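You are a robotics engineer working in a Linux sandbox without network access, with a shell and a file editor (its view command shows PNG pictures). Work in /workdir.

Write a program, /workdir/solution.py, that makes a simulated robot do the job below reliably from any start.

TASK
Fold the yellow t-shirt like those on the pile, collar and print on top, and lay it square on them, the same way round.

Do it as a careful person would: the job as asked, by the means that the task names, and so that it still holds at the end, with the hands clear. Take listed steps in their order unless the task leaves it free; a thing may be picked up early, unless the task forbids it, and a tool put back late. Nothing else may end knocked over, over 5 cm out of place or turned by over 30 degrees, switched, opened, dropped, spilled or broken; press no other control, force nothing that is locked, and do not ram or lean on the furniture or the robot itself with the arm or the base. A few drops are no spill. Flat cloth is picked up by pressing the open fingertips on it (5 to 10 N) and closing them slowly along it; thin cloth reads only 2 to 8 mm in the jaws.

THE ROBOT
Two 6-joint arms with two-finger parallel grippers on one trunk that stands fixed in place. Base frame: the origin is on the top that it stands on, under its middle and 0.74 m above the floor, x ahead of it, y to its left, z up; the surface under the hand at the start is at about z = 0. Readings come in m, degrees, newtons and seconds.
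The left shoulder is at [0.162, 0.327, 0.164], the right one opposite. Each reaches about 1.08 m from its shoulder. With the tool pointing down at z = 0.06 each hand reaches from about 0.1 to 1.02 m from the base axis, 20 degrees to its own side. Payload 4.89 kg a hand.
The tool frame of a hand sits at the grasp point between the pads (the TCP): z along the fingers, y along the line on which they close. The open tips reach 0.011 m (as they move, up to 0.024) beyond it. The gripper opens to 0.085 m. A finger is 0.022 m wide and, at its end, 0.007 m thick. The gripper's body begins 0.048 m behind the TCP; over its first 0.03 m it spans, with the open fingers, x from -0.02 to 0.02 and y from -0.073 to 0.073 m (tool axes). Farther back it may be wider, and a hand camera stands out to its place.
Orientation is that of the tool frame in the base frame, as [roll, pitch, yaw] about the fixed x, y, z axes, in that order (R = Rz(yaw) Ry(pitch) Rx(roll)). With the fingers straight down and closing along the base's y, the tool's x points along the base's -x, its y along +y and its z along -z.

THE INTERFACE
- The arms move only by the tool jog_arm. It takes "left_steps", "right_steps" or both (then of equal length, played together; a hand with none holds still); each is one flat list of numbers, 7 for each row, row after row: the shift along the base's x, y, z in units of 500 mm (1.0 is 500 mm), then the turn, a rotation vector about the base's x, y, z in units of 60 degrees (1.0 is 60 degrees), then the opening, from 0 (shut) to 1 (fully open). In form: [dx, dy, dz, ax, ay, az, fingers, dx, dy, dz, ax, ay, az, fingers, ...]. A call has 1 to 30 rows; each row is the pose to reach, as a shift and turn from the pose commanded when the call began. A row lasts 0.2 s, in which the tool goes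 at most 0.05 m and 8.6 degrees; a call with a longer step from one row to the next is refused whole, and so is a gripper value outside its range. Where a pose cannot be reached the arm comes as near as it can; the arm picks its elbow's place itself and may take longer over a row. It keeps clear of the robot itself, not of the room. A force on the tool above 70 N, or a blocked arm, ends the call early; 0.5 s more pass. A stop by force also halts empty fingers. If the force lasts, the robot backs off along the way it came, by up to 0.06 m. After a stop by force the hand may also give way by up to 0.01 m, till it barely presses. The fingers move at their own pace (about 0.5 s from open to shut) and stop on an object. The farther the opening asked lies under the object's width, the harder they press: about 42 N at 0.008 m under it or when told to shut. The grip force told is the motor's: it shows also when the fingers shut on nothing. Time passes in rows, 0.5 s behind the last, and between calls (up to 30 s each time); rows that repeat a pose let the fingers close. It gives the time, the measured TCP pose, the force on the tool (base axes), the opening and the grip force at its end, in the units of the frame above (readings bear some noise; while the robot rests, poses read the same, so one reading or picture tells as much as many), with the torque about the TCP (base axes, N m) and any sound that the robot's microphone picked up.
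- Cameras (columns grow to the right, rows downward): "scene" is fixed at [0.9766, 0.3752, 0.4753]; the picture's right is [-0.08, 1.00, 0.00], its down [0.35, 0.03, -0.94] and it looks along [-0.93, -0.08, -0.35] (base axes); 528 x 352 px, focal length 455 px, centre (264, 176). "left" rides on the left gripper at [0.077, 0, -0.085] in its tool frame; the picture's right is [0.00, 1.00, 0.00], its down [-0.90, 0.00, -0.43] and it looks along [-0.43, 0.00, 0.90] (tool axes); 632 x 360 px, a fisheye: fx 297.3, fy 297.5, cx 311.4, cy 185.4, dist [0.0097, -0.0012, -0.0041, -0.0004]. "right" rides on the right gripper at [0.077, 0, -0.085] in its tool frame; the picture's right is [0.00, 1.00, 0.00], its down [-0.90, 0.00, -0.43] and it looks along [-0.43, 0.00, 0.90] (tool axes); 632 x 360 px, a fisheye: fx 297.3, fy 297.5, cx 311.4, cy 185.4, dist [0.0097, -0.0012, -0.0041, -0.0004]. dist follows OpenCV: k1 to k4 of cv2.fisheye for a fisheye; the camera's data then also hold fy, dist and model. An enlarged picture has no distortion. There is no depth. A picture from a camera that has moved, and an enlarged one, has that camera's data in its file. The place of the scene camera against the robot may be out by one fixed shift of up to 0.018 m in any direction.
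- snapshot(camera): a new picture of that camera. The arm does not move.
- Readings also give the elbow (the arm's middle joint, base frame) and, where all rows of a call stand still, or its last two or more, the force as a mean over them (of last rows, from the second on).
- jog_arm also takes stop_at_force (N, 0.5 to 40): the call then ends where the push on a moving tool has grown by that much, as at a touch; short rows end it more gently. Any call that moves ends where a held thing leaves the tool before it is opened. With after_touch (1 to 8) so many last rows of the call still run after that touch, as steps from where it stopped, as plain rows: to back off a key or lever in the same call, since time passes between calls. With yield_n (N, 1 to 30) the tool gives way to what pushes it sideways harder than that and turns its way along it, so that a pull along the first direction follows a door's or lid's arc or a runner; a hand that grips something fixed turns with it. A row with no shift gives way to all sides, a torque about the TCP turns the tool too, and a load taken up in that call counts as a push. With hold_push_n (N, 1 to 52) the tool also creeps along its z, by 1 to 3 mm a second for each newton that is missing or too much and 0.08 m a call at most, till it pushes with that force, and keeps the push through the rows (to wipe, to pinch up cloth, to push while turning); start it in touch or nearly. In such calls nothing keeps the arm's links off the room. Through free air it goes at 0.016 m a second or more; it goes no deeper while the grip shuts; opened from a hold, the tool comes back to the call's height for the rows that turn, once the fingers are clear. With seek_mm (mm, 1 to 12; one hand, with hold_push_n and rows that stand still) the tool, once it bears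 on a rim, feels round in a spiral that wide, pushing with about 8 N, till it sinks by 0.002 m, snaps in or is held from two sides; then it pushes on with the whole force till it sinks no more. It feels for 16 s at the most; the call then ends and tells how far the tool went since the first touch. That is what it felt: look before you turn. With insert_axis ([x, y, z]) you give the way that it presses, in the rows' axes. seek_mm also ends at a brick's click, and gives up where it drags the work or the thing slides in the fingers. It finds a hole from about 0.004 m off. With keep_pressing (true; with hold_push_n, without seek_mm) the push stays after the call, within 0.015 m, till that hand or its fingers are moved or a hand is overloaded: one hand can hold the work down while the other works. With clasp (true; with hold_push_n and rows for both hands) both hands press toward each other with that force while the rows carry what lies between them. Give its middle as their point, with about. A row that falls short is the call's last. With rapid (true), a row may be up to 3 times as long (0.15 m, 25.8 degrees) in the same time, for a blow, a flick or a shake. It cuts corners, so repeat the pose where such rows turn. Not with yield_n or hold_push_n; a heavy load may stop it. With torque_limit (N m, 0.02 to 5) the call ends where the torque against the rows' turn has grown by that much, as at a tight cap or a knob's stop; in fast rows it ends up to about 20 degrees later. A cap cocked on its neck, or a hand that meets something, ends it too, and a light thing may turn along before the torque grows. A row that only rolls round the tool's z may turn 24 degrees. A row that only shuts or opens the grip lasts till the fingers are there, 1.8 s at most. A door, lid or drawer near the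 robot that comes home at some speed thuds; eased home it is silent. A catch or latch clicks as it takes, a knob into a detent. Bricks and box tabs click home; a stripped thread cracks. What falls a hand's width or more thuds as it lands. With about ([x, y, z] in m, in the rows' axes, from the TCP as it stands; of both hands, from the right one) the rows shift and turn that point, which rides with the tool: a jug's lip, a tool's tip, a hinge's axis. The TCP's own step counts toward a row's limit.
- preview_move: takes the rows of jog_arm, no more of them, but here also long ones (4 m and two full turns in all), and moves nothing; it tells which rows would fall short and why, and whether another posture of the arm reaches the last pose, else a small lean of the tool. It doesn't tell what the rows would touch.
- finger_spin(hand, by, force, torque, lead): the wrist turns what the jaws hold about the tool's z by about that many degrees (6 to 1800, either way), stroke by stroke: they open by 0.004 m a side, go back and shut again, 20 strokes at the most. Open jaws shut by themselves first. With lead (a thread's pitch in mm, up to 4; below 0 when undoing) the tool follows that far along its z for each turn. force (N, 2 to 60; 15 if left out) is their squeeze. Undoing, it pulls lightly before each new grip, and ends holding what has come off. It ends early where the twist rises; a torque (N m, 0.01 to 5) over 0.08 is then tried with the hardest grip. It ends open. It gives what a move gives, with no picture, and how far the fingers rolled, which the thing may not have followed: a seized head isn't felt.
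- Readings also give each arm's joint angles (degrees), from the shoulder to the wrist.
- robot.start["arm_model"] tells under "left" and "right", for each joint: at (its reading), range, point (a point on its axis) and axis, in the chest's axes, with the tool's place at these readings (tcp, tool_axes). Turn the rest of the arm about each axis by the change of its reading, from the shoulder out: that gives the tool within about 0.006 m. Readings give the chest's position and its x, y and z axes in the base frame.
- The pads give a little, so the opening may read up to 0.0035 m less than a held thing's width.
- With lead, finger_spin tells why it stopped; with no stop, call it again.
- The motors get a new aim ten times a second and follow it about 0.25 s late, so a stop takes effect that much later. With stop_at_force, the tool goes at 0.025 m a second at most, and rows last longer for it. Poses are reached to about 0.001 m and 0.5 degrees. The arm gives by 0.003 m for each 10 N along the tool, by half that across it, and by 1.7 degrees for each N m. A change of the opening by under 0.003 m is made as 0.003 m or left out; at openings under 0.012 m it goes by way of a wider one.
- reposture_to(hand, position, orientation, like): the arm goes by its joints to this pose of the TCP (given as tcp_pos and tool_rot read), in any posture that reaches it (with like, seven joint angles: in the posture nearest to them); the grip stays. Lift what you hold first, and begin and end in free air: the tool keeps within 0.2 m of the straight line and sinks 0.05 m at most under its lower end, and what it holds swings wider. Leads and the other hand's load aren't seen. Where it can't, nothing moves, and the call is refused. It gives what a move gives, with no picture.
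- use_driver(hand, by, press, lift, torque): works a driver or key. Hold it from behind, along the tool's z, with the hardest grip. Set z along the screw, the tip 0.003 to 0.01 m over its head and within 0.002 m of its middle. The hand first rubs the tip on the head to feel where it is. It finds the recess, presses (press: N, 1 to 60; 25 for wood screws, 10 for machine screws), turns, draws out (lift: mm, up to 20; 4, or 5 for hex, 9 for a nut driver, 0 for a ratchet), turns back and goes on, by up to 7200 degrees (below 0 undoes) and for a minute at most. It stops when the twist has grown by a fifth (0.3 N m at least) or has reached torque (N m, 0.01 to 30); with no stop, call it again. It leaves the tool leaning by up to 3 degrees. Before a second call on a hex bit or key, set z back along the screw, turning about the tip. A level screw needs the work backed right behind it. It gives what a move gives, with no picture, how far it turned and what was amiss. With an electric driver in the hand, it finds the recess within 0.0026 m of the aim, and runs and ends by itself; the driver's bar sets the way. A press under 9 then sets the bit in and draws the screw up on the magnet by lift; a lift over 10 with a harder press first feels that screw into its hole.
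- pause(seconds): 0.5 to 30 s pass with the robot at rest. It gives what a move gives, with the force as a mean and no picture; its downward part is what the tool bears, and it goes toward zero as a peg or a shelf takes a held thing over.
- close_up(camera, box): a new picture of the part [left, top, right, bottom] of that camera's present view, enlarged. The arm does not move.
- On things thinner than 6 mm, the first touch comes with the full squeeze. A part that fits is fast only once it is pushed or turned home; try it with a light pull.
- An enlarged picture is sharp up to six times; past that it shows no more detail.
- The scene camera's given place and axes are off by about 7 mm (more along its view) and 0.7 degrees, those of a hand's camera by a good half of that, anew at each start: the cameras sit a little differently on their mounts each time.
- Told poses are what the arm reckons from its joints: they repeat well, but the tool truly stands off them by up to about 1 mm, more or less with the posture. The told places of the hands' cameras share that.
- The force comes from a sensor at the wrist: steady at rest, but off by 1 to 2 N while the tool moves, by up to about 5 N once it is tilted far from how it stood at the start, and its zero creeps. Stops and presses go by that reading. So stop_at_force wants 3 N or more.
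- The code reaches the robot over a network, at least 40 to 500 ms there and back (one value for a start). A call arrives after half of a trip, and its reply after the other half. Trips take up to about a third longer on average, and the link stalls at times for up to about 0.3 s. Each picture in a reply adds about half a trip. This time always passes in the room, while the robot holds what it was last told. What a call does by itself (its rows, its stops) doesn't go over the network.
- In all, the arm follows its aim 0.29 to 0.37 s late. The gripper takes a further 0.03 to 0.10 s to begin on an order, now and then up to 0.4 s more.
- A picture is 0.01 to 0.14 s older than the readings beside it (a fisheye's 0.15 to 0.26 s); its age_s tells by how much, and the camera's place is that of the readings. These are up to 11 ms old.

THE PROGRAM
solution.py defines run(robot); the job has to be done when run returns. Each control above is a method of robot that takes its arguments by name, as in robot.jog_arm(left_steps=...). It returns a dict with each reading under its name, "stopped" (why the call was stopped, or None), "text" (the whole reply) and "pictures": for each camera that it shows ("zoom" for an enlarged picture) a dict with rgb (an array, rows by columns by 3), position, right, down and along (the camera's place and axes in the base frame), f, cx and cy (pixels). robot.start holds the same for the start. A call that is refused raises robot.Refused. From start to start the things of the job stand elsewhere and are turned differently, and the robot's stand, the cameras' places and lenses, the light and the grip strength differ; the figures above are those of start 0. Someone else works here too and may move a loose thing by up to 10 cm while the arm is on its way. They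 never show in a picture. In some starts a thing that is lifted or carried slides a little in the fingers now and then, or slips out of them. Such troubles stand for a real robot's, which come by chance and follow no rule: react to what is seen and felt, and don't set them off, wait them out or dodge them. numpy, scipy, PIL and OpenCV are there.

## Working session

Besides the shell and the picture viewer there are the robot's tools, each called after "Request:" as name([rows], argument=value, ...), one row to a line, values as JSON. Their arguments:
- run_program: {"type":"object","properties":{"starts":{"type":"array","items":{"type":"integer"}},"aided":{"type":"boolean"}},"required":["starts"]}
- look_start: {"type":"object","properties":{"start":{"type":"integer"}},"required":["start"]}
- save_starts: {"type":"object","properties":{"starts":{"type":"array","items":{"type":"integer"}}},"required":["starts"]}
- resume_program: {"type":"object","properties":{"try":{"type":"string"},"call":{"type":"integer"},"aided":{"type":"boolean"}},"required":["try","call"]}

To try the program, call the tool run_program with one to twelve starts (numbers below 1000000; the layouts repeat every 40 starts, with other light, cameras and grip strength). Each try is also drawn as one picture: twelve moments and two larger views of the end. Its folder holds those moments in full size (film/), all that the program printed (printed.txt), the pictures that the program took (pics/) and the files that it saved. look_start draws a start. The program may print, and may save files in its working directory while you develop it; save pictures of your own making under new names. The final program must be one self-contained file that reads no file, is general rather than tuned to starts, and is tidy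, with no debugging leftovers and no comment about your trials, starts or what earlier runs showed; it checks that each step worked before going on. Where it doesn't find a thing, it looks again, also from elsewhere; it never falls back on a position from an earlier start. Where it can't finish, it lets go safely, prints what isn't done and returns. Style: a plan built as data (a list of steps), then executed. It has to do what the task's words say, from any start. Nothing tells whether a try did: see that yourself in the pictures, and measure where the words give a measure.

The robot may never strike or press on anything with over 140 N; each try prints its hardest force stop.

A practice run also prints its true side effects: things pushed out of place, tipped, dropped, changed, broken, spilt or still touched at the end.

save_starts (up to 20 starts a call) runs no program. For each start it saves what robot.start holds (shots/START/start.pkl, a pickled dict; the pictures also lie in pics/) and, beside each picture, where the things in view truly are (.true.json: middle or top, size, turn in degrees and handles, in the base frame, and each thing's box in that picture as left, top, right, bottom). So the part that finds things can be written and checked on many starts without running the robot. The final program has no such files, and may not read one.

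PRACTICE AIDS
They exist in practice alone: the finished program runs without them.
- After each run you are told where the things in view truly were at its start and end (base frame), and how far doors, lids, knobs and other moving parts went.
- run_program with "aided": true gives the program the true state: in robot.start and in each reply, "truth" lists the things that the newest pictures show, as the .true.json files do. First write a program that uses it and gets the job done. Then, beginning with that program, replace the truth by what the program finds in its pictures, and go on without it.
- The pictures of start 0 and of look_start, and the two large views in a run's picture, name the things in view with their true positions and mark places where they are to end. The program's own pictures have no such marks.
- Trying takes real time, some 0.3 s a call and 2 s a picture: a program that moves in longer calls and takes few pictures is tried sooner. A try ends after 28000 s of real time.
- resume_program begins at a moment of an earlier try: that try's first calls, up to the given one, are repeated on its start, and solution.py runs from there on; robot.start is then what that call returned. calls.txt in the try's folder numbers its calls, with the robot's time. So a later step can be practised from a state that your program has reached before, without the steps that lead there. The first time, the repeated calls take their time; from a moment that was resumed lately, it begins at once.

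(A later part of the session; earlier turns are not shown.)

```bash
cd /workdir; cat dev/motion.py dev/stroke.py
```

```text
import re
import dev  # DEV
import numpy as np
from scipy.spatial.transform import Rotation

# ---------------------------------------------------------------- arms
# A hand's pose is [x, y, z, yaw, pitch, roll, opening]; a "frame" stacks the left and the right pose.
HANDS = ("left", "right")
SIDE = np.array([1.0, -1.0])
X, Y, Z, YAW, PITCH, ROLL, GRIP = range(7)
UP = np.array([0.0, 0.0, 1.0])
BASES = np.array([[0.06, 0.42, 0.164], [0.06, -0.42, 0.164]])
JAW_SPAN = 0.085
# Capsules: base, shoulder, upper arm, elbow, forearm, two wrist links, hand, knuckles, camera, fingers.
LINK_RADIUS = np.array([0.07, 0.06, 0.06, 0.065, 0.04, 0.04, 0.04, 0.04, 0.028, 0.025, 0.018])
MAST = np.array([[[0.0, 0.0, 0.0], [-0.03, 0.0, 0.0]], [[0.0, 0.0, 0.09], [-0.05, 0.0, 1.0]]])
MAST_RADIUS = np.array([0.05, 0.035])
KEEP_CLEAR = 0.028


def dot(a, b):
    return np.einsum("...i,...i->...", a, b)


def norm(v):
    return np.sqrt(dot(v, v))


def unit(v):
    return v / np.maximum(norm(v), 1e-9)[..., None]


def heading(degrees):
    a = np.radians(degrees)
    return np.stack([np.cos(a), np.sin(a)], -1)


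def bearing(v):
    return np.degrees(np.arctan2(v[..., 1], v[..., 0]))


def wrap(degrees, period=360.0):
    return (degrees + period / 2) % period - period / 2


def across(v):
    """The vector turned a quarter turn to its left."""
    return np.stack([-v[..., 1], v[..., 0]], -1)


class Box:
    """A rectangle on the table; its first axis has the given bearing."""

    def __init__(self, centre, angle, half=(0, 0)):
        self.centre, self.angle, self.half = np.asarray(centre, float), angle, np.asarray(half, float)
        self.axes = np.array([heading(angle), heading(angle + 90)])

    def local(self, places):
        return (places - self.centre) @ self.axes.T

    def place(self, local):
        return self.centre + np.asarray(local, float) @ self.axes

    def outside(self, places):
        """How far places lie outside the box (below zero: inside)."""
        return np.maximum(*np.moveaxis(abs(self.local(places)) - self.half, -1, 0))


def tool_axes(pose):
    """The tool's axes as the columns of a matrix; pitch tips the fingers forward, roll to the left."""
    cy, cp, cr = np.moveaxis(np.cos(np.radians(pose[..., YAW:GRIP])), -1, 0)
    sy, sp, sr = np.moveaxis(np.sin(np.radians(pose[..., YAW:GRIP])), -1, 0)
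    ahead, left = np.stack([cy, sy, 0 * cy], -1), np.stack([-sy, cy, 0 * cy], -1)
    y = cr[..., None] * left + sr[..., None] * UP
    down = sr[..., None] * left - cr[..., None] * UP
    z = cp[..., None] * down + sp[..., None] * ahead
    return np.stack([np.cross(y, z), y, z], -1)


def tip_reach(opening):
    """How far the fingertips stand beyond the TCP."""
    return np.interp(opening, [0, 0.25, 0.5, 0.75, 1], [0.0238, 0.0238, 0.022, 0.0174, 0.0102])


def segment_gaps(a0, a1, b0, b1):
    """The distance from each segment of one set to each segment of another."""
    a, u, b, v = (np.asarray(p, np.float32) for p in (a0, a1 - a0, b0, b1 - b0))
    bt, vt = np.swapaxes(b, -1, -2), np.swapaxes(v, -1, -2)
    uu, vv, uv = dot(u, u)[..., None], dot(v, v)[..., None, :], u @ vt
    uw, vw = dot(u, a)[..., None] - u @ bt, a @ vt - dot(v, b)[..., None, :]
    ww = dot(a, a)[..., None] + dot(b, b)[..., None, :] - 2 * (a @ bt)
    s = np.clip((uv * vw - vv * uw) / np.maximum(uu * vv - uv * uv, 1e-9), 0, 1)
    t = np.clip((uv * s + vw) / vv, 0, 1)
    s = np.clip((uv * t - uw) / uu, 0, 1)
    return np.sqrt(np.maximum(ww + s * (s * uu + 2 * (uw - t * uv)) + t * (t * vv - 2 * vw), 0))


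def arm_links(frames):
    """Both arms' capsules (starts, ends) and how far they stay inside their joint limits (as metres)."""
    axes, tcp, side = tool_axes(frames), frames[..., :3], SIDE[:, None]
    x, y, z = axes[..., 0], axes[..., 1], axes[..., 2]
    wrist = tcp - 0.242 * z
    radius = norm((wrist - BASES)[..., :2])
    azimuth = bearing(wrist - BASES) + SIDE * np.degrees(np.arcsin(np.minimum(0.134 / radius, 1)))
    out = np.concatenate([heading(azimuth), 0 * radius[..., None]], -1)
    inward = side * np.cross(out, UP)
    link = unit(side * np.cross(inward, z))
    fore_end = wrist - 0.1 * link - 0.127 * inward
    r, h = dot(fore_end - BASES, out), fore_end[..., 2] - BASES[:, 2]
    span = np.hypot(r, h)
    bend = np.arccos(np.clip((span ** 2 - 0.425 ** 2 - 0.392 ** 2) / (2 * 0.425 * 0.392), -1, 1))
    lean = np.arctan2(r, h) - np.arctan2(0.392 * np.sin(bend), 0.425 + 0.392 * np.cos(bend))
    elbow = BASES + 0.425 * (np.sin(lean)[..., None] * out + np.cos(lean)[..., None] * UP)
    twist = np.degrees(np.arctan2(dot(y, link), -dot(x, link)))
    twist = azimuth - frames[..., YAW] + wrap(twist - azimuth + frames[..., YAW])
    base, half = BASES + 0 * tcp, 0.025 + 0.025 * frames[..., GRIP:]
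    knuckle, camera = tcp - 0.06 * z, tcp - 0.095 * z + 0.075 * x
    links = [(base - 0.164 * UP, base), (base, base + 0.158 * inward),
             (base + 0.138 * inward, elbow + 0.138 * inward), (elbow + 0.027 * inward, elbow + 0.147 * inward),
             (elbow, fore_end), (fore_end - 0.02 * inward, fore_end + 0.12 * inward),
             (wrist - 0.11 * link, wrist + 0.01 * link), (wrist - 0.02 * z, tcp - 0.09 * z),
             (knuckle - half * y, knuckle + half * y), (camera - 0.01 * y, camera + 0.01 * y),
             (tcp - 0.05 * z, tcp + 0.012 * z)]
    slack = np.min([0.805 - span, span - 0.15, radius - 0.15, (168 - abs(twist)) / 500,
                    (np.degrees(lean) + 49) / 500, (0.9 - abs(dot(inward, z))) / 5], 0)
    return np.stack([a for a, _ in links], -2), np.stack([b for _, b in links], -2), slack


def margins(a, b, slack):
    """The room that the left arm has, that the right arm has, and that is left between them."""
    def least(gaps, radii, other_radii):
        return (gaps - radii[:, None] - other_radii).min((-1, -2)) - KEEP_CLEAR
    own = least(segment_gaps(a[..., 6:, :], b[..., 6:, :], a[..., :3, :], b[..., :3, :]), LINK_RADIUS[6:], LINK_RADIUS[:3])
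    mast = least(segment_gaps(a[..., 2:, :], b[..., 2:, :], *MAST), LINK_RADIUS[2:], MAST_RADIUS)
    other = least(segment_gaps(a[..., 0, :, :], b[..., 0, :, :], a[..., 1, :, :], b[..., 1, :, :]), LINK_RADIUS, LINK_RADIUS)
    table = (np.minimum(a[..., 4:10, Z], b[..., 4:10, Z]) - LINK_RADIUS[4:10]).min(-1) - 0.021
    return np.concatenate([np.min([slack, own, mast, table], 0), other[..., None]], -1)


def clearance(frames):
    return margins(*arm_links(frames)).min(-1)


def overreach(a, b, table):
    """How far each arm gets out past the table's rim, where furniture may stand; higher up it may go farther."""
    places = np.stack([b, (a + b) / 2])
    past_rim = table.outside(places[..., :2]) - np.interp(places[..., Z], (0.42, 0.6), (0.04, 0.2))
    past_shoulder = norm((places - BASES[:, None])[..., :2]) - 0.22
    return (np.minimum(past_rim, past_shoulder) + LINK_RADIUS).max((0, -1)).clip(0)


def crowding(frames, table):
    """Costs of the left arm, the right arm and the pair, which grow as they near their limits or an obstacle."""
    a, b, slack = arm_links(frames)
    costs = (np.maximum(0.015 - margins(a, b, slack), 0) / 0.01) ** 2
    costs[..., :2] += np.minimum(overreach(a, b, table) / 0.04, 3) ** 2
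    return costs


def rows_through(frames, step, turn=None):
    """Frames in straight steps no longer than step (m) and turn (degrees), without the first."""
    turn = turn or step * 165
    rows = []
    for a, b in zip(frames[:-1], frames[1:]):
        d = b - a
        n = int(np.ceil(max(norm(d[:, :3]).max() / step, norm(d[:, YAW:GRIP]).max() / turn, 1) - 1e-6))
        rows += [a + d * (k + 1) / n for k in range(n)]
    return np.array(rows)


class Setback(Exception):
    """A step did not work."""


class Blocked(Setback):
    """A motion did not get where it was meant to, or lost its load."""


class Missed(Blocked):
    """The hands did not get hold of the cloth, which still lies as it did."""


class Arms:
    def __init__(self, robot):
        self.robot = robot
        self.reply = robot.start
        self.frame, self.trail = np.zeros((2, 7)), []
        self.frame[:, GRIP] = [0.0 if self.read(h, "grip_force") > 5 else min(self.read(h, "gripper_width") / JAW_SPAN, 1)
                               for h in (0, 1)]
        self.resync()

    def read(self, hand, name):
        return np.array(self.reply[f"{HANDS[hand]}_{name}"], float)

    def resync(self):
        """Takes the measured poses as the commanded ones."""
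        for h in (0, 1):
            axes = Rotation.from_euler("xyz", self.read(h, "tool_rot"), degrees=True).as_matrix()
            y = axes[:, 1]
            yaw = bearing(y) - 90
            ahead = np.append(heading(yaw), 0)
            near = bearing(self.read(h, "tcp_pos") - BASES[h]) + 15 * SIDE[h]
            near = self.frame[h, YAW] if self.frame[h, :3].any() else near
            pitch = np.degrees(np.arcsin(np.clip(axes[:, 2] @ ahead, -1, 1)))
            self.frame[h, :GRIP] = [*self.read(h, "tcp_pos"), near + wrap(yaw - near), pitch, np.degrees(np.arcsin(y[2]))]

    def steps(self, rows):
        shift = (rows[..., :3] - self.frame[:, :3]) / 0.5
        turn = tool_axes(rows) @ np.swapaxes(tool_axes(self.frame), -1, -2)
        turn = Rotation.from_matrix(turn.reshape(-1, 3, 3)).as_rotvec(degrees=True).reshape(shift.shape) / 60
        flat = np.concatenate([shift, turn, np.clip(rows[..., GRIP:], 0, 1)], -1)
        return {f"{name}_steps": flat[:, h].ravel().round(5).tolist() for h, name in enumerate(HANDS)}

    def play(self, rows, **options):
        """Plays rows; True if the hands got to the last one."""
        rows = np.asarray(rows)
        while len(rows):
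            turned = abs(rows[:30, :, YAW] - self.frame[:, YAW]).max(-1) > 150
            n = turned.argmax() if turned.any() else 30
            part, rows = rows[:n], rows[n:]
            try:
                self.reply = self.robot.jog_arm(**self.steps(part), **options)
            except self.robot.Refused:
                return False
            self.frame = part[-1].copy()
            dev.trace(self.reply)  # DEV
            off = max(norm(self.read(h, "tcp_pos") - self.frame[h, :3]) for h in (0, 1))
            short = max(map(float, re.findall(r"short by ([\d.]+) m", self.reply["text"])), default=0)
            if self.reply["stopped"] or short > 0.012 or off > 0.025:
                self.resync()
                self.trail += list(part[:norm(part[..., :3] - self.frame[:, :3]).sum(-1).argmin()])
                return False
            self.trail += list(part)
        return True

    def move(self, frames, step=0.048):
        if not self.play(rows_through([self.frame, *frames], step), **({"rapid": True} if step > 0.05 else {})):
            raise Blocked("an arm was stopped" if self.reply["stopped"] else "a hand fell short")
from motion import *
from itertools import product, takewhile

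# ---------------------------------------------------------------- strokes
# A stroke is a list of marks. A mark says for one or two grips where the fingertips are, which way the outer
# finger lies from the inner one (facing), how far the fingers lean that way, their gap, and how far they may tilt.
FACING, LEAN, GAP, FREE = 3, 4, 5, 6
# A tilt is a hand's pitch, roll and yaw away from what its mark says; these few stand for all in rough judgements.
TRIAL_TILTS = np.array([[(0, 0, 0)] * 2] + [[(left, 0, 0), (right, 0, 0)] for left, right in product((-30, 30), repeat=2)]
                       + [[(0, left, 0), (0, right, 0)] for left, right in product((-30, 30), repeat=2)], float)
EITHER_ORDER = ((0, 1), (1, 0))
PARKED = np.array([[0.30, 0.62, 0.42, 30, 0, 0, 1], [0.30, -0.62, 0.42, -30, 0, 0, 1]], float)


def mark(places, height, facing, lean=0.0, gap=0.0, free=48.0):
    m = np.zeros((len(places), 7))
    m[:, :2] = places
    for column, value in zip((Z, FACING, LEAN, GAP, FREE), (height, facing, lean, gap, free)):
        m[:, column] = value
    return m


def hand_poses(marks, turn, tilts):
    """The poses that put a hand's lowest fingertip on the marks, with the hand turned by a multiple of 180 degrees."""
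    shape = np.broadcast_shapes(marks.shape[:-1], tilts.shape[:-1], np.shape(turn))
    pose = np.zeros(shape + (7,))
    pose[..., YAW] = marks[..., FACING] - 90 + turn + tilts[..., 2]
    pose[..., PITCH] = tilts[..., 0]
    pose[..., ROLL] = (marks[..., LEAN] + tilts[..., 1]) * np.cos(np.radians(turn))
    pose[..., GRIP] = marks[..., GAP] / JAW_SPAN
    axes = tool_axes(pose)
    pose[..., :3] = marks[..., :3] - axes[..., 2] * tip_reach(pose[..., GRIP])[..., None]
    pose[..., Z] += 0.009 * abs(axes[..., 2, 0]) + (marks[..., GAP] / 2 + 0.004) * abs(axes[..., 2, 1])
    return pose


def hand_turns(marks, hand):
    """The two half-turn choices that keep a hand's last joint nearest to the middle of its range."""
    wish = bearing(marks[..., :2] - BASES[hand, :2]) + 20 * SIDE[hand] - (marks[..., FACING] - 90)
    low = np.floor((wish.max(-1) + wish.min(-1)) / 360) * 180
    return low, low + 180


def choices(stroke, orders=EITHER_ORDER):
    """Every choice of hands and of their half turns for a stroke."""
    return [(hands, turns) for hands in orders
            for turns in product(*[hand_turns(stroke[..., k, :], h) for k, h in enumerate(hands)])]


def tilt_limits(stroke):
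    free = stroke[..., FREE]
    return np.stack([free, np.minimum(3 * (free - 24), 48), free / 2], -1)


def tilted_frames(stroke, hands, turns, tilts):
    """Frames for each mark of one or more strokes and each of the tilts."""
    turns = np.stack(np.broadcast_arrays(*turns), -1)[..., None, None, :]
    return hand_poses(stroke[..., None, :, :], turns, tilts)[..., hands, :]


def rough_costs(strokes, hands, turns, table):
    """The crowding at each mark, with each arm tilted as suits it best."""
    limits = tilt_limits(strokes)[..., None, :, :]
    costs = crowding(tilted_frames(strokes, hands, turns, TRIAL_TILTS.clip(-limits, limits)), table)
    return (costs + 0.1 * TRIAL_TILTS.any((1, 2))[:, None]).min(-2)


def rough_cost(strokes, hands, turns, table):
    return np.sqrt(rough_costs(strokes, hands, turns, table).sum(-1).max(-1))


def least_rough_cost(strokes, table, orders=EITHER_ORDER):
    """The rough cost of strokes with the hands and half turns that suit them best."""
    costs = [np.min([rough_costs(strokes, *choice, table).max(-2) for choice in choices(strokes, [hands])[::3]], 0)
             for hands in orders]
    return np.sqrt(np.sum(costs, -1).min(0))


def cheapest_path(costs, changes):
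    """Dynamic programming: one option for each mark, given their costs and those of going from one to the next."""
    total, came_from = costs[0], []
    for cost, change in zip(costs[1:], changes):
        ways = total[:, None] + change
        came_from.append(ways.argmin(0))
        total = ways.min(0) + cost
    picks = [total.argmin()]
    for back in came_from[::-1]:
        picks.insert(0, back[picks[0]])
    return picks


class Way:
    """A stroke done with given hands and half turns, the hands tilted where they need it."""

    def __init__(self, stroke, hands, turns, table):
        self.marks, self.hands, self.turns = stroke, hands, turns
        random, limits = np.random.default_rng(0), tilt_limits(stroke)[:, None]
        lengths = norm(np.diff(stroke[..., :3], axis=0)).max(-1) + 1e-4
        stiffness = 2e-5 * (1 / lengths + 1e3 * (lengths < 0.02))[:, None, None]
        tilts, long, found = np.zeros((len(stroke), 1, 2, 3)), lengths > 0.02, []
        for spread in (30, 30, 20, 20, 15, 10, 10, 6, 6, 4):
            nudges = random.normal(0, spread, (60, 2, 3)) * (random.random((60, 2, 3)) < 0.4)
            tilts = np.concatenate([tilts, tilts / 2, tilts + nudges], 1).clip(-limits, limits)
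            frames, flat = tilted_frames(stroke, hands, turns, tilts), tilts.reshape(*tilts.shape[:2], 6)
            costs = crowding(frames, table).sum(-1) + 0.3 * ((tilts / (limits + 1)) ** 2).sum((-1, -2))
            halfway = crowding((frames[:-1] + frames[1:])[long] / 2, table).sum(-1)
            steps = flat[:-1, :, None] - flat[1:, None]
            changes = stiffness * dot(steps, steps)
            changes[long] += (halfway[:, None] + halfway[..., None]) / 2
            picks = np.arange(len(stroke)), cheapest_path(costs, changes)
            tilts, rows = tilts[picks][:, None], rows_through(frames[picks], 0.04)
            cost = np.sqrt(crowding(rows, table).sum(-1).max()) + np.mean(tilts ** 2) / 200
            found.append((cost + 100 * (clearance(rows).min() < 0.002), frames[picks]))
            if cost < 0.15:
                break
        self.cost, self.frames = min(found, key=lambda option: option[0])
        self.clear = self.cost < 100
        self.room = clearance(rows_through(self.frames, 0.04)).min()  # DEV


def best_way(marks, table, allowed=lambda hands, turns: True):
    """The easiest clear way to do a stroke; None if there is none."""
    stroke, ways = np.array(marks), []
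    options = [(rough_cost(stroke, *choice, table), choice) for choice in choices(stroke) if allowed(*choice)]
    for tried, (rough, choice) in enumerate(sorted(options), 1):
        if rough > 13 or any(way.cost < 0.3 * tried for way in ways):
            break
        way = Way(stroke, *choice, table)
        ways += [way] if way.clear else []
    return min(ways, key=lambda way: way.cost, default=None)


def placed(marks, origins, angles):
    """Marks given in a frame of their own, set down at each of many origins and bearings."""
    out = np.repeat(np.array(marks)[None], len(angles), 0)
    ahead = heading(angles)[:, None, None]
    out[..., :2] = origins[:, None, None] + out[..., X, None] * ahead + out[..., Y, None] * across(ahead)
    out[..., FACING] += angles[:, None, None]
    return out


def pinch_marks(edges, facing, depth=0.034, height=0.0):
    """Marks that come down across an edge and shut toward the inner finger, which stays where it lands."""
    inner, wide = edges - heading(facing) * depth, depth + 0.005

    def at(gap, z, free=24):
        return mark(inner + heading(facing) * gap / 2, height + z, facing, 0, gap, free)
    gaps = (wide, (2 * wide + 0.013) / 3, (wide + 0.026) / 3, 0.013, 0.007, 0, 0)
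    return [at(wide, 0.12, 36), at(wide, 0.04), at(wide, 0.012)] + [at(gap, 0.0005) for gap in gaps]


def release_marks(held, way):
    """Marks that open a little and draw the fingers off the cloth along the way given."""
    marks = []
    for along, up, gap in ((0.003, 0.001, 0.012), (0.007, 0.002, 0.024), (0.014, 0.005, 0.024), (0.03, 0.02, 0.024),
                           (0.04, 0.06, 0.024), (0.04, 0.12, 0.024)):
        marks.append(mark(held[:, :2] + heading(way) * along, held[:, Z] + up, held[:, FACING], held[:, LEAN], gap, 36))
    return marks


def turn_over_marks(held, reach, land, lean=30.0, arch=0.8):
    """Marks that carry the held edge over in an arch, inward by twice the reach."""
    inward = -heading(held[:, FACING]) * np.reshape(reach, (-1, 1))
    return [mark(held[:, :2] + inward * (1 - np.cos(t)), arch * np.asarray(reach) * np.sin(t) + land * t / np.pi,
                 held[:, FACING], lean * max(2 * t / np.pi - 1, 0), free=36)
            for t in np.radians([20, 45, 70, 90, 110, 135, 160, 180])]


def duration(frames):
    d = np.diff(frames, axis=0)
    return np.maximum(norm(d[..., :3]), norm(d[..., YAW:GRIP]) / 165).max(-1).sum()


def route(start, goal, table):
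    """The quickest clear way through free air from one frame to another, as a list of frames."""
    random = np.random.default_rng(0)
    routes = [[goal]]
    for _ in range(150):
        stops = []
        for _ in range(random.integers(1, 3)):
            stop = start + (goal - start) * random.choice([0, 0.5, 1], (2, 1))
            for h in np.flatnonzero(random.random(2) < 0.5):
                azimuth = SIDE[h] * random.uniform(-60, 30)
                stop[h, :3] = [*BASES[h, :2] + heading(azimuth) * random.uniform(0.3, 0.5), random.uniform(0.15, 0.45)]
                stop[h, PITCH:GRIP] = 0
            stops.append(stop)
        routes.append(stops + [goal])
    routes.sort(key=lambda r: duration([start] + r) + 0.05 * len(r))
    ends, costs = np.array([start, goal]), []
    for stops in routes:
        rows = rows_through([start] + stops, 0.04)
        tight = clearance(rows).min() < min(0.004, clearance(ends).min() - 0.002)
        costs.append(crowding(rows, table).sum(-1).max() + 100 * tight)
        if costs[-1] < crowding(ends, table).sum(-1).max() + 1.5:
            break
    return routes[np.argmin(costs)]
```

```bash
cd /workdir; cat dev/shirt.py dev/site_.py; cat dev/driver_stack.py dev/dev.py dev/build.py
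```

```text
from vision import *

# ---------------------------------------------------------------- the shirt's shape
# Half the width of the flat shirt, by distance from its hem.
PROFILE = np.array([(0, 0.159), (0.08, 0.159), (0.16, 0.159), (0.23, 0.162), (0.26, 0.186), (0.3, 0.197),
                    (0.34, 0.182), (0.38, 0.133), (0.425, 0.05)])
SHIRT_LENGTH, PRINT_FROM_HEM = 0.425, 0.305
PATTERN_GRID = Grid((0.2, 0), np.array([0.4, 0.36]), 0.008)
PATTERN = (abs(PATTERN_GRID.points[..., Y]) < np.interp(PATTERN_GRID.points[..., X], *PROFILE.T, left=-1, right=-1))


class Hem:
    """Two corners of the outline taken for the hem: how well a flat shirt then fits the cloth, and how likely it is."""

    def __init__(self, cloth, corners, facings, notch, prints):
        self.corners, self.facings = corners, facings
        self.width = norm(corners[1] - corners[0])
        self.frame = Box(corners.mean(0), bearing(corners[1] - corners[0]) + 90)
        self.fit = self.likeness = 0.0
        for shear in np.arange(-0.3, 0.31, 0.06):
            local = PATTERN_GRID.points + PATTERN_GRID.points[..., :1] * (0, shear)
            wrong = abs(cloth.grid.sample(cloth.mask, self.frame.place(local)) - PATTERN)
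            weights = np.clip(1.6 - abs(local[..., X]) / 0.25, 0.3, None)
            self.fit = max(self.fit, 1 - wrong.sum() / PATTERN.sum() - 0.2 * abs(shear))
            self.likeness = max(self.likeness, 1 - (wrong * weights).sum() / weights[PATTERN].sum() - 0.2 * abs(shear))
        self.likeness -= abs(self.width - 2 * PROFILE[0, 1]) + notch / 400
        for box in prints:
            off = norm(self.frame.local(box.centre) - (PRINT_FROM_HEM, 0)) + abs(wrap(box.angle - self.frame.angle)) / 400
            self.likeness += max(0.25 - 1.3 * off, -0.25)

    def lies_at(self, places):
        """From 1, where the corners are at these two places, down to 0."""
        return np.interp(norm(self.corners[:, None] - places).min(0).mean(), (0.04, 0.1), (1, 0))


def find_hems(cloth, prints):
    """Every pair of corners that could be the hem; a notch near them tells of a sleeve or the collar."""
    index, facings = cloth.corners()
    corners, turns, hems = cloth.outline[index], cloth.bends(25)[1], []
    for i, j in product(range(len(index)), repeat=2):
        chord, steps = norm(corners[j] - corners[i]), (index[j] - index[i]) % len(turns)
        if 0.17 < chord < 0.36 and steps * cloth.STEP < 1.35 * chord:
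            notch = -turns.take(index[i] + np.arange(-75, steps + 75), mode="wrap").min(initial=0)
            hems.append(Hem(cloth, corners[[i, j]], facings[[i, j]], notch, prints))
    return hems


def centre_line(cloth, hem):
    """The frame from the middle of the hem toward the middle of the collar."""
    frame = hem.frame
    for _ in range(2):
        local = frame.local(cloth.grid.points[cloth.mask])
        neck = local[local[:, X] > local[:, X].max() - 0.025]
        collar = frame.place([local[:, X].max(), np.percentile(neck[:, Y], (3, 97)).mean()])
        frame = Box(frame.centre, bearing(collar - frame.centre))
    return frame
from shirt import *

# ---------------------------------------------------------------- room on the table
SITE_GRID = Grid((0.3, 0), np.array([0.9, 1.2]), 0.01)
FOLD_LINE = 0.088
PILE_HEIGHT = 0.042
HANG_HEIGHT = 0.53
DRAG = 0.09
# The facing of the grips on a cloth that is laid out along x: it keeps its face up, or is turned over.
KEEP, FLIP = 180, 0
PACKET_LENGTH, PACKET_WIDTH = 0.229, 0.189
GRIPS = np.array([-0.07, 0.07])


def lift_marks(held, hands, middle):
    """Marks that raise two grips till they are side by side over the middle, the left hand on the left."""
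    span, start = held[0, :2] - held[1, :2], held[:, :2].mean(0)
    turn = wrap(90 * SIDE[hands[0]] - bearing(span))
    square = bearing(span) + 90 * np.sign(dot(heading(held[:, FACING]).sum(0), across(span)) + 1e-9)
    marks = [mark(held[:, :2], 0.08, held[:, FACING])]
    for share in (0.15, 0.4, 0.7, 1):
        spans = np.outer((0.5, -0.5), norm(span) * heading(bearing(span) + turn * share))
        facings = held[:, FACING] + (wrap(square - held[:, FACING]) + turn) * share
        marks.append(mark(start + (middle - start) * share + spans, HANG_HEIGHT * share ** 0.5, facings))
    return marks


def swing_marks(start, end):
    """Marks that carry two grips from one mark to another, turning them about their middle."""
    turn, marks = end[..., 0, FACING] - start[..., 0, FACING], []
    spans = start[..., :2] - start[..., :2].mean(-2, keepdims=True)
    for share in (0.25, 0.5, 0.75):
        m, ahead = start + (end - start) * share, heading(turn * share)[..., None, :]
        m[..., :2] = m[..., :2].mean(-2, keepdims=True) + spans[..., :1] * ahead + spans[..., 1:] * across(ahead)
        marks.append(m)
    return np.stack(marks, -3)


def lay_marks(sides, length, run, facing):
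    """Marks that lay a hanging cloth out along x while the grips travel the run, ending beside the origin."""
    lean, laid = -25 if facing == KEEP else 35, min(run, length)

    def at(along, height, lean=0.0, free=48):
        return mark([(along, side) for side in sides], height, facing, lean, 0, free)
    marks = [at(run, max(length + 0.1, 0.48)), at(0.86 * run, length - 0.01), at(0.5 * laid, 0.48 * laid, lean / 3),
             at(0.25 * laid, 0.2 * laid, 2 * lean / 3), at(0.05, 0.02, lean, 36), at(0.015, 0.008, lean, 36)]
    return marks + release_marks(marks[-1], np.array([180.0, 180.0]))


def fold_marks(edges, facing, depth, reaches, land, lean):
    """Marks that pinch an edge at two places, turn it over and let it go."""
    facings = np.full(2, facing)
    marks = pinch_marks(edges, facings, depth)
    marks += turn_over_marks(marks[-1], reaches, land, lean)
    return marks + release_marks(marks[-1], facings + 180)


# The folds are given in the shirt's own frame: its hem at the origin, its collar along x.
def side_fold_marks(edges):
    return fold_marks(edges, 90 * np.sign(edges[0, Y]), 0.024, abs(edges[:, Y]) - FOLD_LINE - 0.028, 0.012, 0)


def half_fold_marks(edges, collar):
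    return fold_marks(edges, 180, 0.034, collar - PACKET_LENGTH - edges[:, X] - 0.034, 0.02, 30)


def packet_marks(edges, length=0.19):
    """Marks that pinch a packet's folded edge and raise it till it hangs."""
    marks = pinch_marks(edges, np.full(2, 180))
    held = marks[-1][:, :2]
    marks += [mark(held + (length * (1 - np.cos(t)), 0), length * np.sin(t), 180) for t in np.radians([20, 45, 70])]
    return marks + [mark(held + (length - 0.02, 0), PILE_HEIGHT + length + 0.05, 180)]


def stack_marks(length=0.19):
    """Marks that lay a packet hanging from its folded edge on a pile whose middle is the origin, collar along x."""
    end, marks = 0.028 - PILE_HALF[0], []
    for share in (1.3, 1.05, 0.8, 0.6, 0.4, 0.2, 0.1, 0):
        places = [(end + (length + 0.022) * min(share, 1.05), -side) for side in GRIPS]
        marks.append(mark(places, PILE_HEIGHT + 0.012 + length * share, 0, 40 * max(1 - share, 0) ** 2,
                          free=48 if share > 0.15 else 36))
    return marks + release_marks(marks[-1], np.array([180.0, 180.0]))


def carry_strokes(edges, origins, angles, pile):
    """Strokes that take a packet from shirts' frames to the pile."""
    raised = placed(packet_marks(edges), origins, angles)
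    laid = placed(stack_marks(), pile.centre + 0 * origins, angles + 180 + wrap(pile.angle - angles - 180))
    return np.concatenate([raised, swing_marks(raised[:, -1], laid[:, 0]), laid], 1)


def folding_strokes(origins, angles, pile):
    """The strokes that fold and stack a shirt of the usual shape, for each of the places where it might lie."""
    folds = [side_fold_marks(np.array([(0.028, 0.159), (0.3, 0.21)]) * (1, side)) for side in (1, -1)]
    folds.append(half_fold_marks(np.stack([(0, 0), GRIPS], -1), SHIRT_LENGTH))
    edges = np.stack([np.full(2, SHIRT_LENGTH - PACKET_LENGTH), GRIPS], -1)
    return [placed(marks, origins, angles) for marks in folds] + [carry_strokes(edges, origins, angles, pile)]


def crossing_cost(marks, hands):
    """Grows as the left hand's grip lies to the right of the right hand's."""
    return 60 * (marks[..., Y] @ SIDE[list(hands)]).clip(None, 0) ** 2


class Aim:
    """How a hanging cloth is to be laid out.

    profile: pairs of (distance from the grips, half width) of the patch that it will cover; run: how far the hands
    travel; facings: the cost of each allowed facing; next_at: the distances from the grips at which it may be taken
    up next; detour: the cost of not being able to take it there with the hands that the folding calls for."""

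    def __init__(self, name, length, run, profile, facings, next_at=(), detour=0.0):
        self.name, self.length, self.run, self.profile = name, length, run, np.array(profile)
        self.facings, self.next_at, self.detour = facings, next_at, detour


def aim_to_fold(face_up):
    return Aim("fold", 0.41, 0.41 + DRAG, PROFILE, {FLIP if face_up else KEEP: 0})


def aim_to_open():
    return Aim("open", 0.41, 0.41 + DRAG, PROFILE, {KEEP: 0, FLIP: 0.8}, [0.39], 1.0)


def aim_to_turn(face_up):
    profile = [(0, 0.16), (0.08, 0.16), (0.16, 0.18), (0.24, 0.19), (0.3, 0.16)]
    return Aim("turn", 0.41, 0.24, profile, {KEEP: 0.8 * face_up, FLIP: 0.8 * (not face_up)}, [0.0], 99)


def aim_to_untwist(span, face_up):
    length = 0.31 if span > 0.4 else 0.37
    profile = np.stack([np.linspace(0, length, 6), np.linspace(span / 2 + 0.03, 0.17, 6)], -1)
    return Aim("untwist", length, length + DRAG, profile, {KEEP: 0.8 * face_up, FLIP: 0.8 * (not face_up)}, [length], 2.5)


def aim_to_unravel(span):
    length = 0.33 if span > 0.4 else 0.43
    widths = np.linspace(span / 2 + 0.03, 0.17, 6) + [0, 0.02, 0.04, 0.04, 0.04, 0]
    profile = np.stack([np.linspace(0, length, 6), widths], -1)
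    return Aim("unravel", length, length + DRAG, profile, {KEEP: 0, FLIP: 0.3}, [0.0, length])


class Site:
    """The room on the table: what it costs to have cloth lie over the rim, or near the pile or the robot."""

    def __init__(self, table, pile):
        self.table, self.pile, p = table, pile, SITE_GRID.points
        self.rim = np.minimum(table.outside(p) + 0.035, 0.2).clip(0) ** 2 * 700
        gaps = [pile.outside(p) - 0.02, norm(p) - 0.07] + [norm(p - base[:2]) - 0.11 for base in BASES]
        self.things = sum((0.04 - gap).clip(0) ** 2 for gap in gaps) * 700
        room = np.min(gaps + [-table.outside(p), 0.3 - abs(p[..., X] - 0.33), 0.4 - abs(p[..., Y])], 0)
        self.middle = p.reshape(-1, 2)[room.argmax()]
        self.known, self.shunned = {}, []
        self.known["fold", 0.16], self.hands = self.folding_places()
        self.least_cost = self.known["fold", 0.16][2].min()

    def costs(self, layer, origins, angle, profile):
        patch = np.array([(along, share * half) for along, half in profile for share in np.linspace(-1, 1, 7)])
        places = origins[:, None] + patch @ [heading(angle), heading(angle + 90)]
        column, row = np.moveaxis(np.rint((places - SITE_GRID.origin) / SITE_GRID.step).astype(int), -1, 0)
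        values = layer[row.clip(0, layer.shape[0] - 1), column.clip(0, layer.shape[1] - 1)]
        return values.max(-1) + 3 * values.mean(-1)

    def placings(self, aim):
        """Roomy origins for each bearing of an aim's patch: the origins, the bearings and their costs."""
        key = aim.name, round(aim.profile[0, 1], 2)
            spots = np.stack(np.meshgrid(np.arange(-0.1, 0.7, 0.015), np.arange(-0.55, 0.55, 0.015)), -1).reshape(-1, 2)
            spots, found = spots[self.table.outside(spots) < 0], []
            for angle in np.arange(-180, 180, 7.5):
                cost = self.costs(self.rim + self.things, spots, angle, aim.profile)
                cost += self.costs(self.rim, spots, angle, aim.profile[:1])
                cost += 0.5 * self.costs(self.things, spots, angle, [(aim.run - 0.08, 0.17), (aim.run - 0.02, 0.13)])
                cost += 6 * norm(spots + aim.profile[-1, 0] / 2 * heading(angle) - (0.35, 0)) ** 2
                for _ in range(10):
                    k = cost.argmin()
                    found.append((*spots[k], angle, cost[k]))
                    cost[norm(spots - spots[k]) < 0.025] = np.inf
            found = np.array(found)
            self.known[key] = found[:, :2], found[:, 2], found[:, 3]

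    def folding_ways(self, origin, angle):
        """The ways to fold and stack a shirt that lies at this place, as far as there are any."""
        strokes = folding_strokes(origin[None], np.array([angle]), self.pile)
        return list(takewhile(bool, (best_way(stroke[0], self.table) for stroke in strokes)))

    def folding_places(self):
        """A few places where the shirt can be laid, folded and taken to the pile, and the hands to lay it with."""
        aim, found = aim_to_fold(False), []
        origins, angles, costs = self.placings(aim)
        costs = costs + (wrap(self.pile.angle - angles - 180) / 90) ** 2
        picks = np.argsort(costs)[:200]
        origins, angles, costs = origins[picks], angles[picks], costs[picks]
        lays = placed(lay_marks((0.144, -0.144), aim.length, aim.run, KEEP), origins, angles)
        rank = costs + least_rough_cost(lays[:, [0, 5]], self.table)
        for stroke in folding_strokes(origins, angles, self.pile):
            rank += least_rough_cost(stroke[:, [3, 14, 17]], self.table)
        for _ in range(14):
            k = rank.argmin()
            lay = best_way(lays[k], self.table)
            ways = self.folding_ways(origins[k], angles[k]) if lay else []
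            if len(ways) == 4:
                found.append((costs[k] + sum(way.cost for way in ways), lay, k))
            apart = norm(origins - origins[k]) + abs(wrap(angles - angles[k])) / 300
            rank += (1 if len(ways) == 4 else 3) * np.exp(-apart / 0.05) + 1e3 * (apart == 0)
            if len(found) == 4:
                break
        if not found:
            raise Setback("there is no room on the table to fold the shirt")
        costs, lays, picks = zip(*sorted(found, key=lambda place: place[0] + place[1].cost))
        self.best = Box(origins[picks[0]], angles[picks[0]])  # DEV
        return (origins[list(picks)], angles[list(picks)], np.array(costs)), lays[0].hands

    def lay_options(self, held, hands, turns, aim):
        """Strokes that lay out what hangs from the held mark, with their places and their rough costs."""
        options = []
        for facing, extra in aim.facings.items():
            straight = held[0, FACING] - facing
            origins, angles, costs = self.placings(aim)
            angles = straight + wrap(angles - straight)
            costs = costs + extra + abs(angles - straight) / 300 + (abs(angles - straight) > 125) * 1e3
            for place in self.shunned:
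                costs += 3 * np.exp(-norm(origins - place.centre) / 0.1 - abs(wrap(angles - place.angle)) / 25)
            picks = np.argsort(costs)[:120]
            origins, angles, costs = origins[picks], angles[picks], costs[picks]
            sides = dot(held[:, :2] - held[:, :2].mean(0), across(heading(straight)))
            strokes = placed(lay_marks(sides, aim.length, aim.run, facing), origins, angles)
            strokes = np.concatenate([swing_marks(held, strokes[:, 0]), strokes], 1)
            costs += rough_cost(strokes[:, [1, 3, 8, 14]], hands, turns, self.table)
            for along in aim.next_at:
                taken = placed([mark([(along, 0.145 * np.sign(side)) for side in sides], 0, 0)], origins, angles)
                wanted, other = (least_rough_cost(taken, self.table, [order]) + crossing_cost(taken[:, 0], order)
                                 for order in (self.hands, self.hands[::-1]))
                costs += np.minimum(wanted, other + aim.detour) / len(aim.next_at)
            options += zip(strokes, [Box(*place) for place in zip(origins, angles)], costs)
        return options

    def lay(self, held, hands, turns, aim):
        """The best clear way to lay out what hangs from the held mark, its place and its cost; None if none is clear."""
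        strokes, places, rough = zip(*self.lay_options(held, hands, turns, aim))
        ends, rank, found = np.array(strokes)[:, [3, -1], :, :2], np.array(rough), []
        for tried in range(1, 13):
            k = rank.argmin()
            way = Way(strokes[k], hands, turns, self.table)
            if way.clear:
                found.append((way, places[k], rough[k] + way.cost / 2))
            if any(way.cost < 0.5 + 0.5 * tried for way, _, _ in found):
                break
            rank += 3 * np.exp(-norm(ends - ends[k]).max((1, 2)) / 0.04)
        return min(found, key=lambda lay: lay[2], default=None)
import sys,os,traceback,pickle,glob; sys.path.insert(0,'/workdir/dev')
from data import *
def restore(robot,run,k):
    d=f'/workdir/runs/{run}_start{k}/'; cs=sorted(glob.glob(d+'c[0-9]*.pkl')); p=pickle.load(open(sorted(glob.glob(d+'p[0-9]*.pkl'))[0],'rb'))
    j=Job(robot); j.mounts=p['mounts']; j.table=Box(*p['table']); j.pile=Box(*p['pile'],PILE_HALF)
    flat=load(cs[-4]); j.shirt=centre_line(flat,max(find_hems(flat,[]),key=lambda h:h.likeness)); return j,cs
def local(j):
    T=dev.T; print('TRUE',np.round(j.pile.local(np.array(T['own_corners']+[T['neck'],T['centre']])[:,:2]),3).tolist(),T['top_z'],T['lies_open'])
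def run(robot):
    k=dev.start()
    try:
        j,cs=restore(robot,'026',k); j.cloth=load(cs[-1]); j.stack(); local(j)
    except Exception: traceback.print_exc(file=sys.stdout)
import os,sys,pickle,cv2,numpy as np,time
np.set_printoptions(precision=3,suppress=True,linewidth=200)
N=0; T=None; PILE=None
def start():
    sys.stdout=open('log.txt','w',buffering=1)
    return int(os.getcwd().split('start')[-1].split('_')[0])
def log(*a): print(*[np.round(x,3) if isinstance(x,(float,np.floating)) else x for x in a],flush=True)
def truth(r):
    global T; T=None
    for t in r.get('truth',[]):
        if 'own_corners' in t: T=t
def draw(c,marks=()):
    im=np.clip(c.image*105,0,255).astype(np.uint8); px=lambda p:tuple(((np.array(p[:2])-c.grid.origin)/c.grid.step).astype(int).tolist())
    for p,col in marks: cv2.circle(im,px(p),7,col,2)
    return np.ascontiguousarray(im.transpose(1,0,2)[::-1,::-1,::-1])
def cloth(job):
    global N; c=job.cloth; N+=1
    pickle.dump(dict(image=c.image.astype(np.float16),origin=c.grid.origin,step=c.grid.step,mask=c.mask,T=T,table=(job.table.centre,job.table.angle,job.table.half),pile=(job.pile.centre,job.pile.angle)),open(f'c{N:02d}.pkl','wb'))
    log('LOOK',N,'t',job.arms.reply['time_s'],'area',c.area,'pile',job.pile.centre,job.pile.angle,T and (T['own_corners'][:2],T['lies_open'],T['top_z']))
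    show(c)
def show(c,pts=()):
    m=[(p,(255,0,0)) for p in pts]
    if T: m+=[(p,(0,80,255)) for p in T['own_corners'][:2]]+[(T['neck'],(0,255,0))]
    im=draw(c,m); S=640; h,w=im.shape[:2]; out=np.zeros((max(S,h),max(S,w),3),np.uint8); a,b=(out.shape[0]-h)//2,(out.shape[1]-w)//2; out[a:a+h,b:b+w]=im
    a,b=(out.shape[0]-S)//2,(out.shape[1]-S)//2; cv2.imwrite(f'c{N:02d}.jpg',out[a:a+S,b:b+S])
def pile(job,picture,h):
    global N; N+=1
    Grid,balanced=[type(job).look.__globals__[n] for n in ("Grid","balanced")]
    g=Grid((0,0),0.16,0.0005); loc=g.points.copy(); g.points=job.pile.place(loc); im=picture.from_above(job.mounts,g,h)
    im=np.clip(balanced(im,np.ones(im.shape[:2],bool))*105,0,255).astype(np.uint8)
    pickle.dump(dict(data=picture.data,hand=picture.hand,mounts=job.mounts,T=T,pile=(job.pile.centre,job.pile.angle),table=(job.table.centre,job.table.angle,job.table.half)),open(f'p{N:02d}.pkl','wb'))
    a=((0.16-np.array([0.1145,0.0945]))/0.0005).astype(int); cv2.rectangle(im,tuple(a.tolist()),tuple((640-a).tolist()),(255,0,0),1)
    cv2.imwrite(f'c{N:02d}.jpg',np.ascontiguousarray(im.transpose(1,0,2)[::-1,::-1,::-1])); log('PILE',N,job.pile.centre,job.pile.angle,T and {k:v for k,v in T.items() if k in('size','centre','yaw','top_z','lies_open')})
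def trace(r):
    global t0; t0=globals().get('t0',time.time())
    print(f"  [{time.time()-t0:.0f}s t={r['time_s']}]", *[f"{h[0]}:{np.round(r[h+'_tcp_pos'],3).tolist()} F{r[h+'_wrist_force']} w{r[h+'_gripper_width']} g{r[h+'_grip_force']}" for h in ('left','right')], (r['stopped'] or '')[:90], *[l for l in r['text'].split('\n') if 'reach' in l or 'sound' in l or 'hear' in l], flush=True)
# joins the modules into one file: build.py [dev]
import re,sys
dev=len(sys.argv)>1; parts=[]
for f in ('motion','stroke','vision','shirt','site_','job'):
    lines=[l for l in open(f'/workdir/dev/{f}.py').read().split('\n') if not re.match(r'(import|from) ',l) and (dev or '# DEV' not in l)]
    parts.append('\n'.join(lines).strip('\n'))
head='''"""Folds the loose t-shirt like those on the pile and lays it square on them.

The shirt is lifted with both hands and laid out again until it lies flat on its face. Then its sides are turned in,
its hem is turned up to its collar, and the packet is turned over onto the pile. PLAN, at the end, lists the steps.
"""
import re
from collections import namedtuple
from itertools import product, takewhile

import cv2
import numpy as np
from scipy import ndimage
from scipy.optimize import least_squares, minimize
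from scipy.spatial.transform import Rotation
'''
s=head+'\n'+'\n\n\n'.join(parts)+'\n'
if dev: s+='''
import sys,traceback; sys.path.insert(0,'/workdir/dev'); import dev
real_run=run
def run(robot):
    dev.start()
    try: real_run(robot)
    except Exception: traceback.print_exc(file=sys.stdout)
'''
open('/workdir/solution.py','w').write(s); print(len(s.split('\n')),'lines')
```

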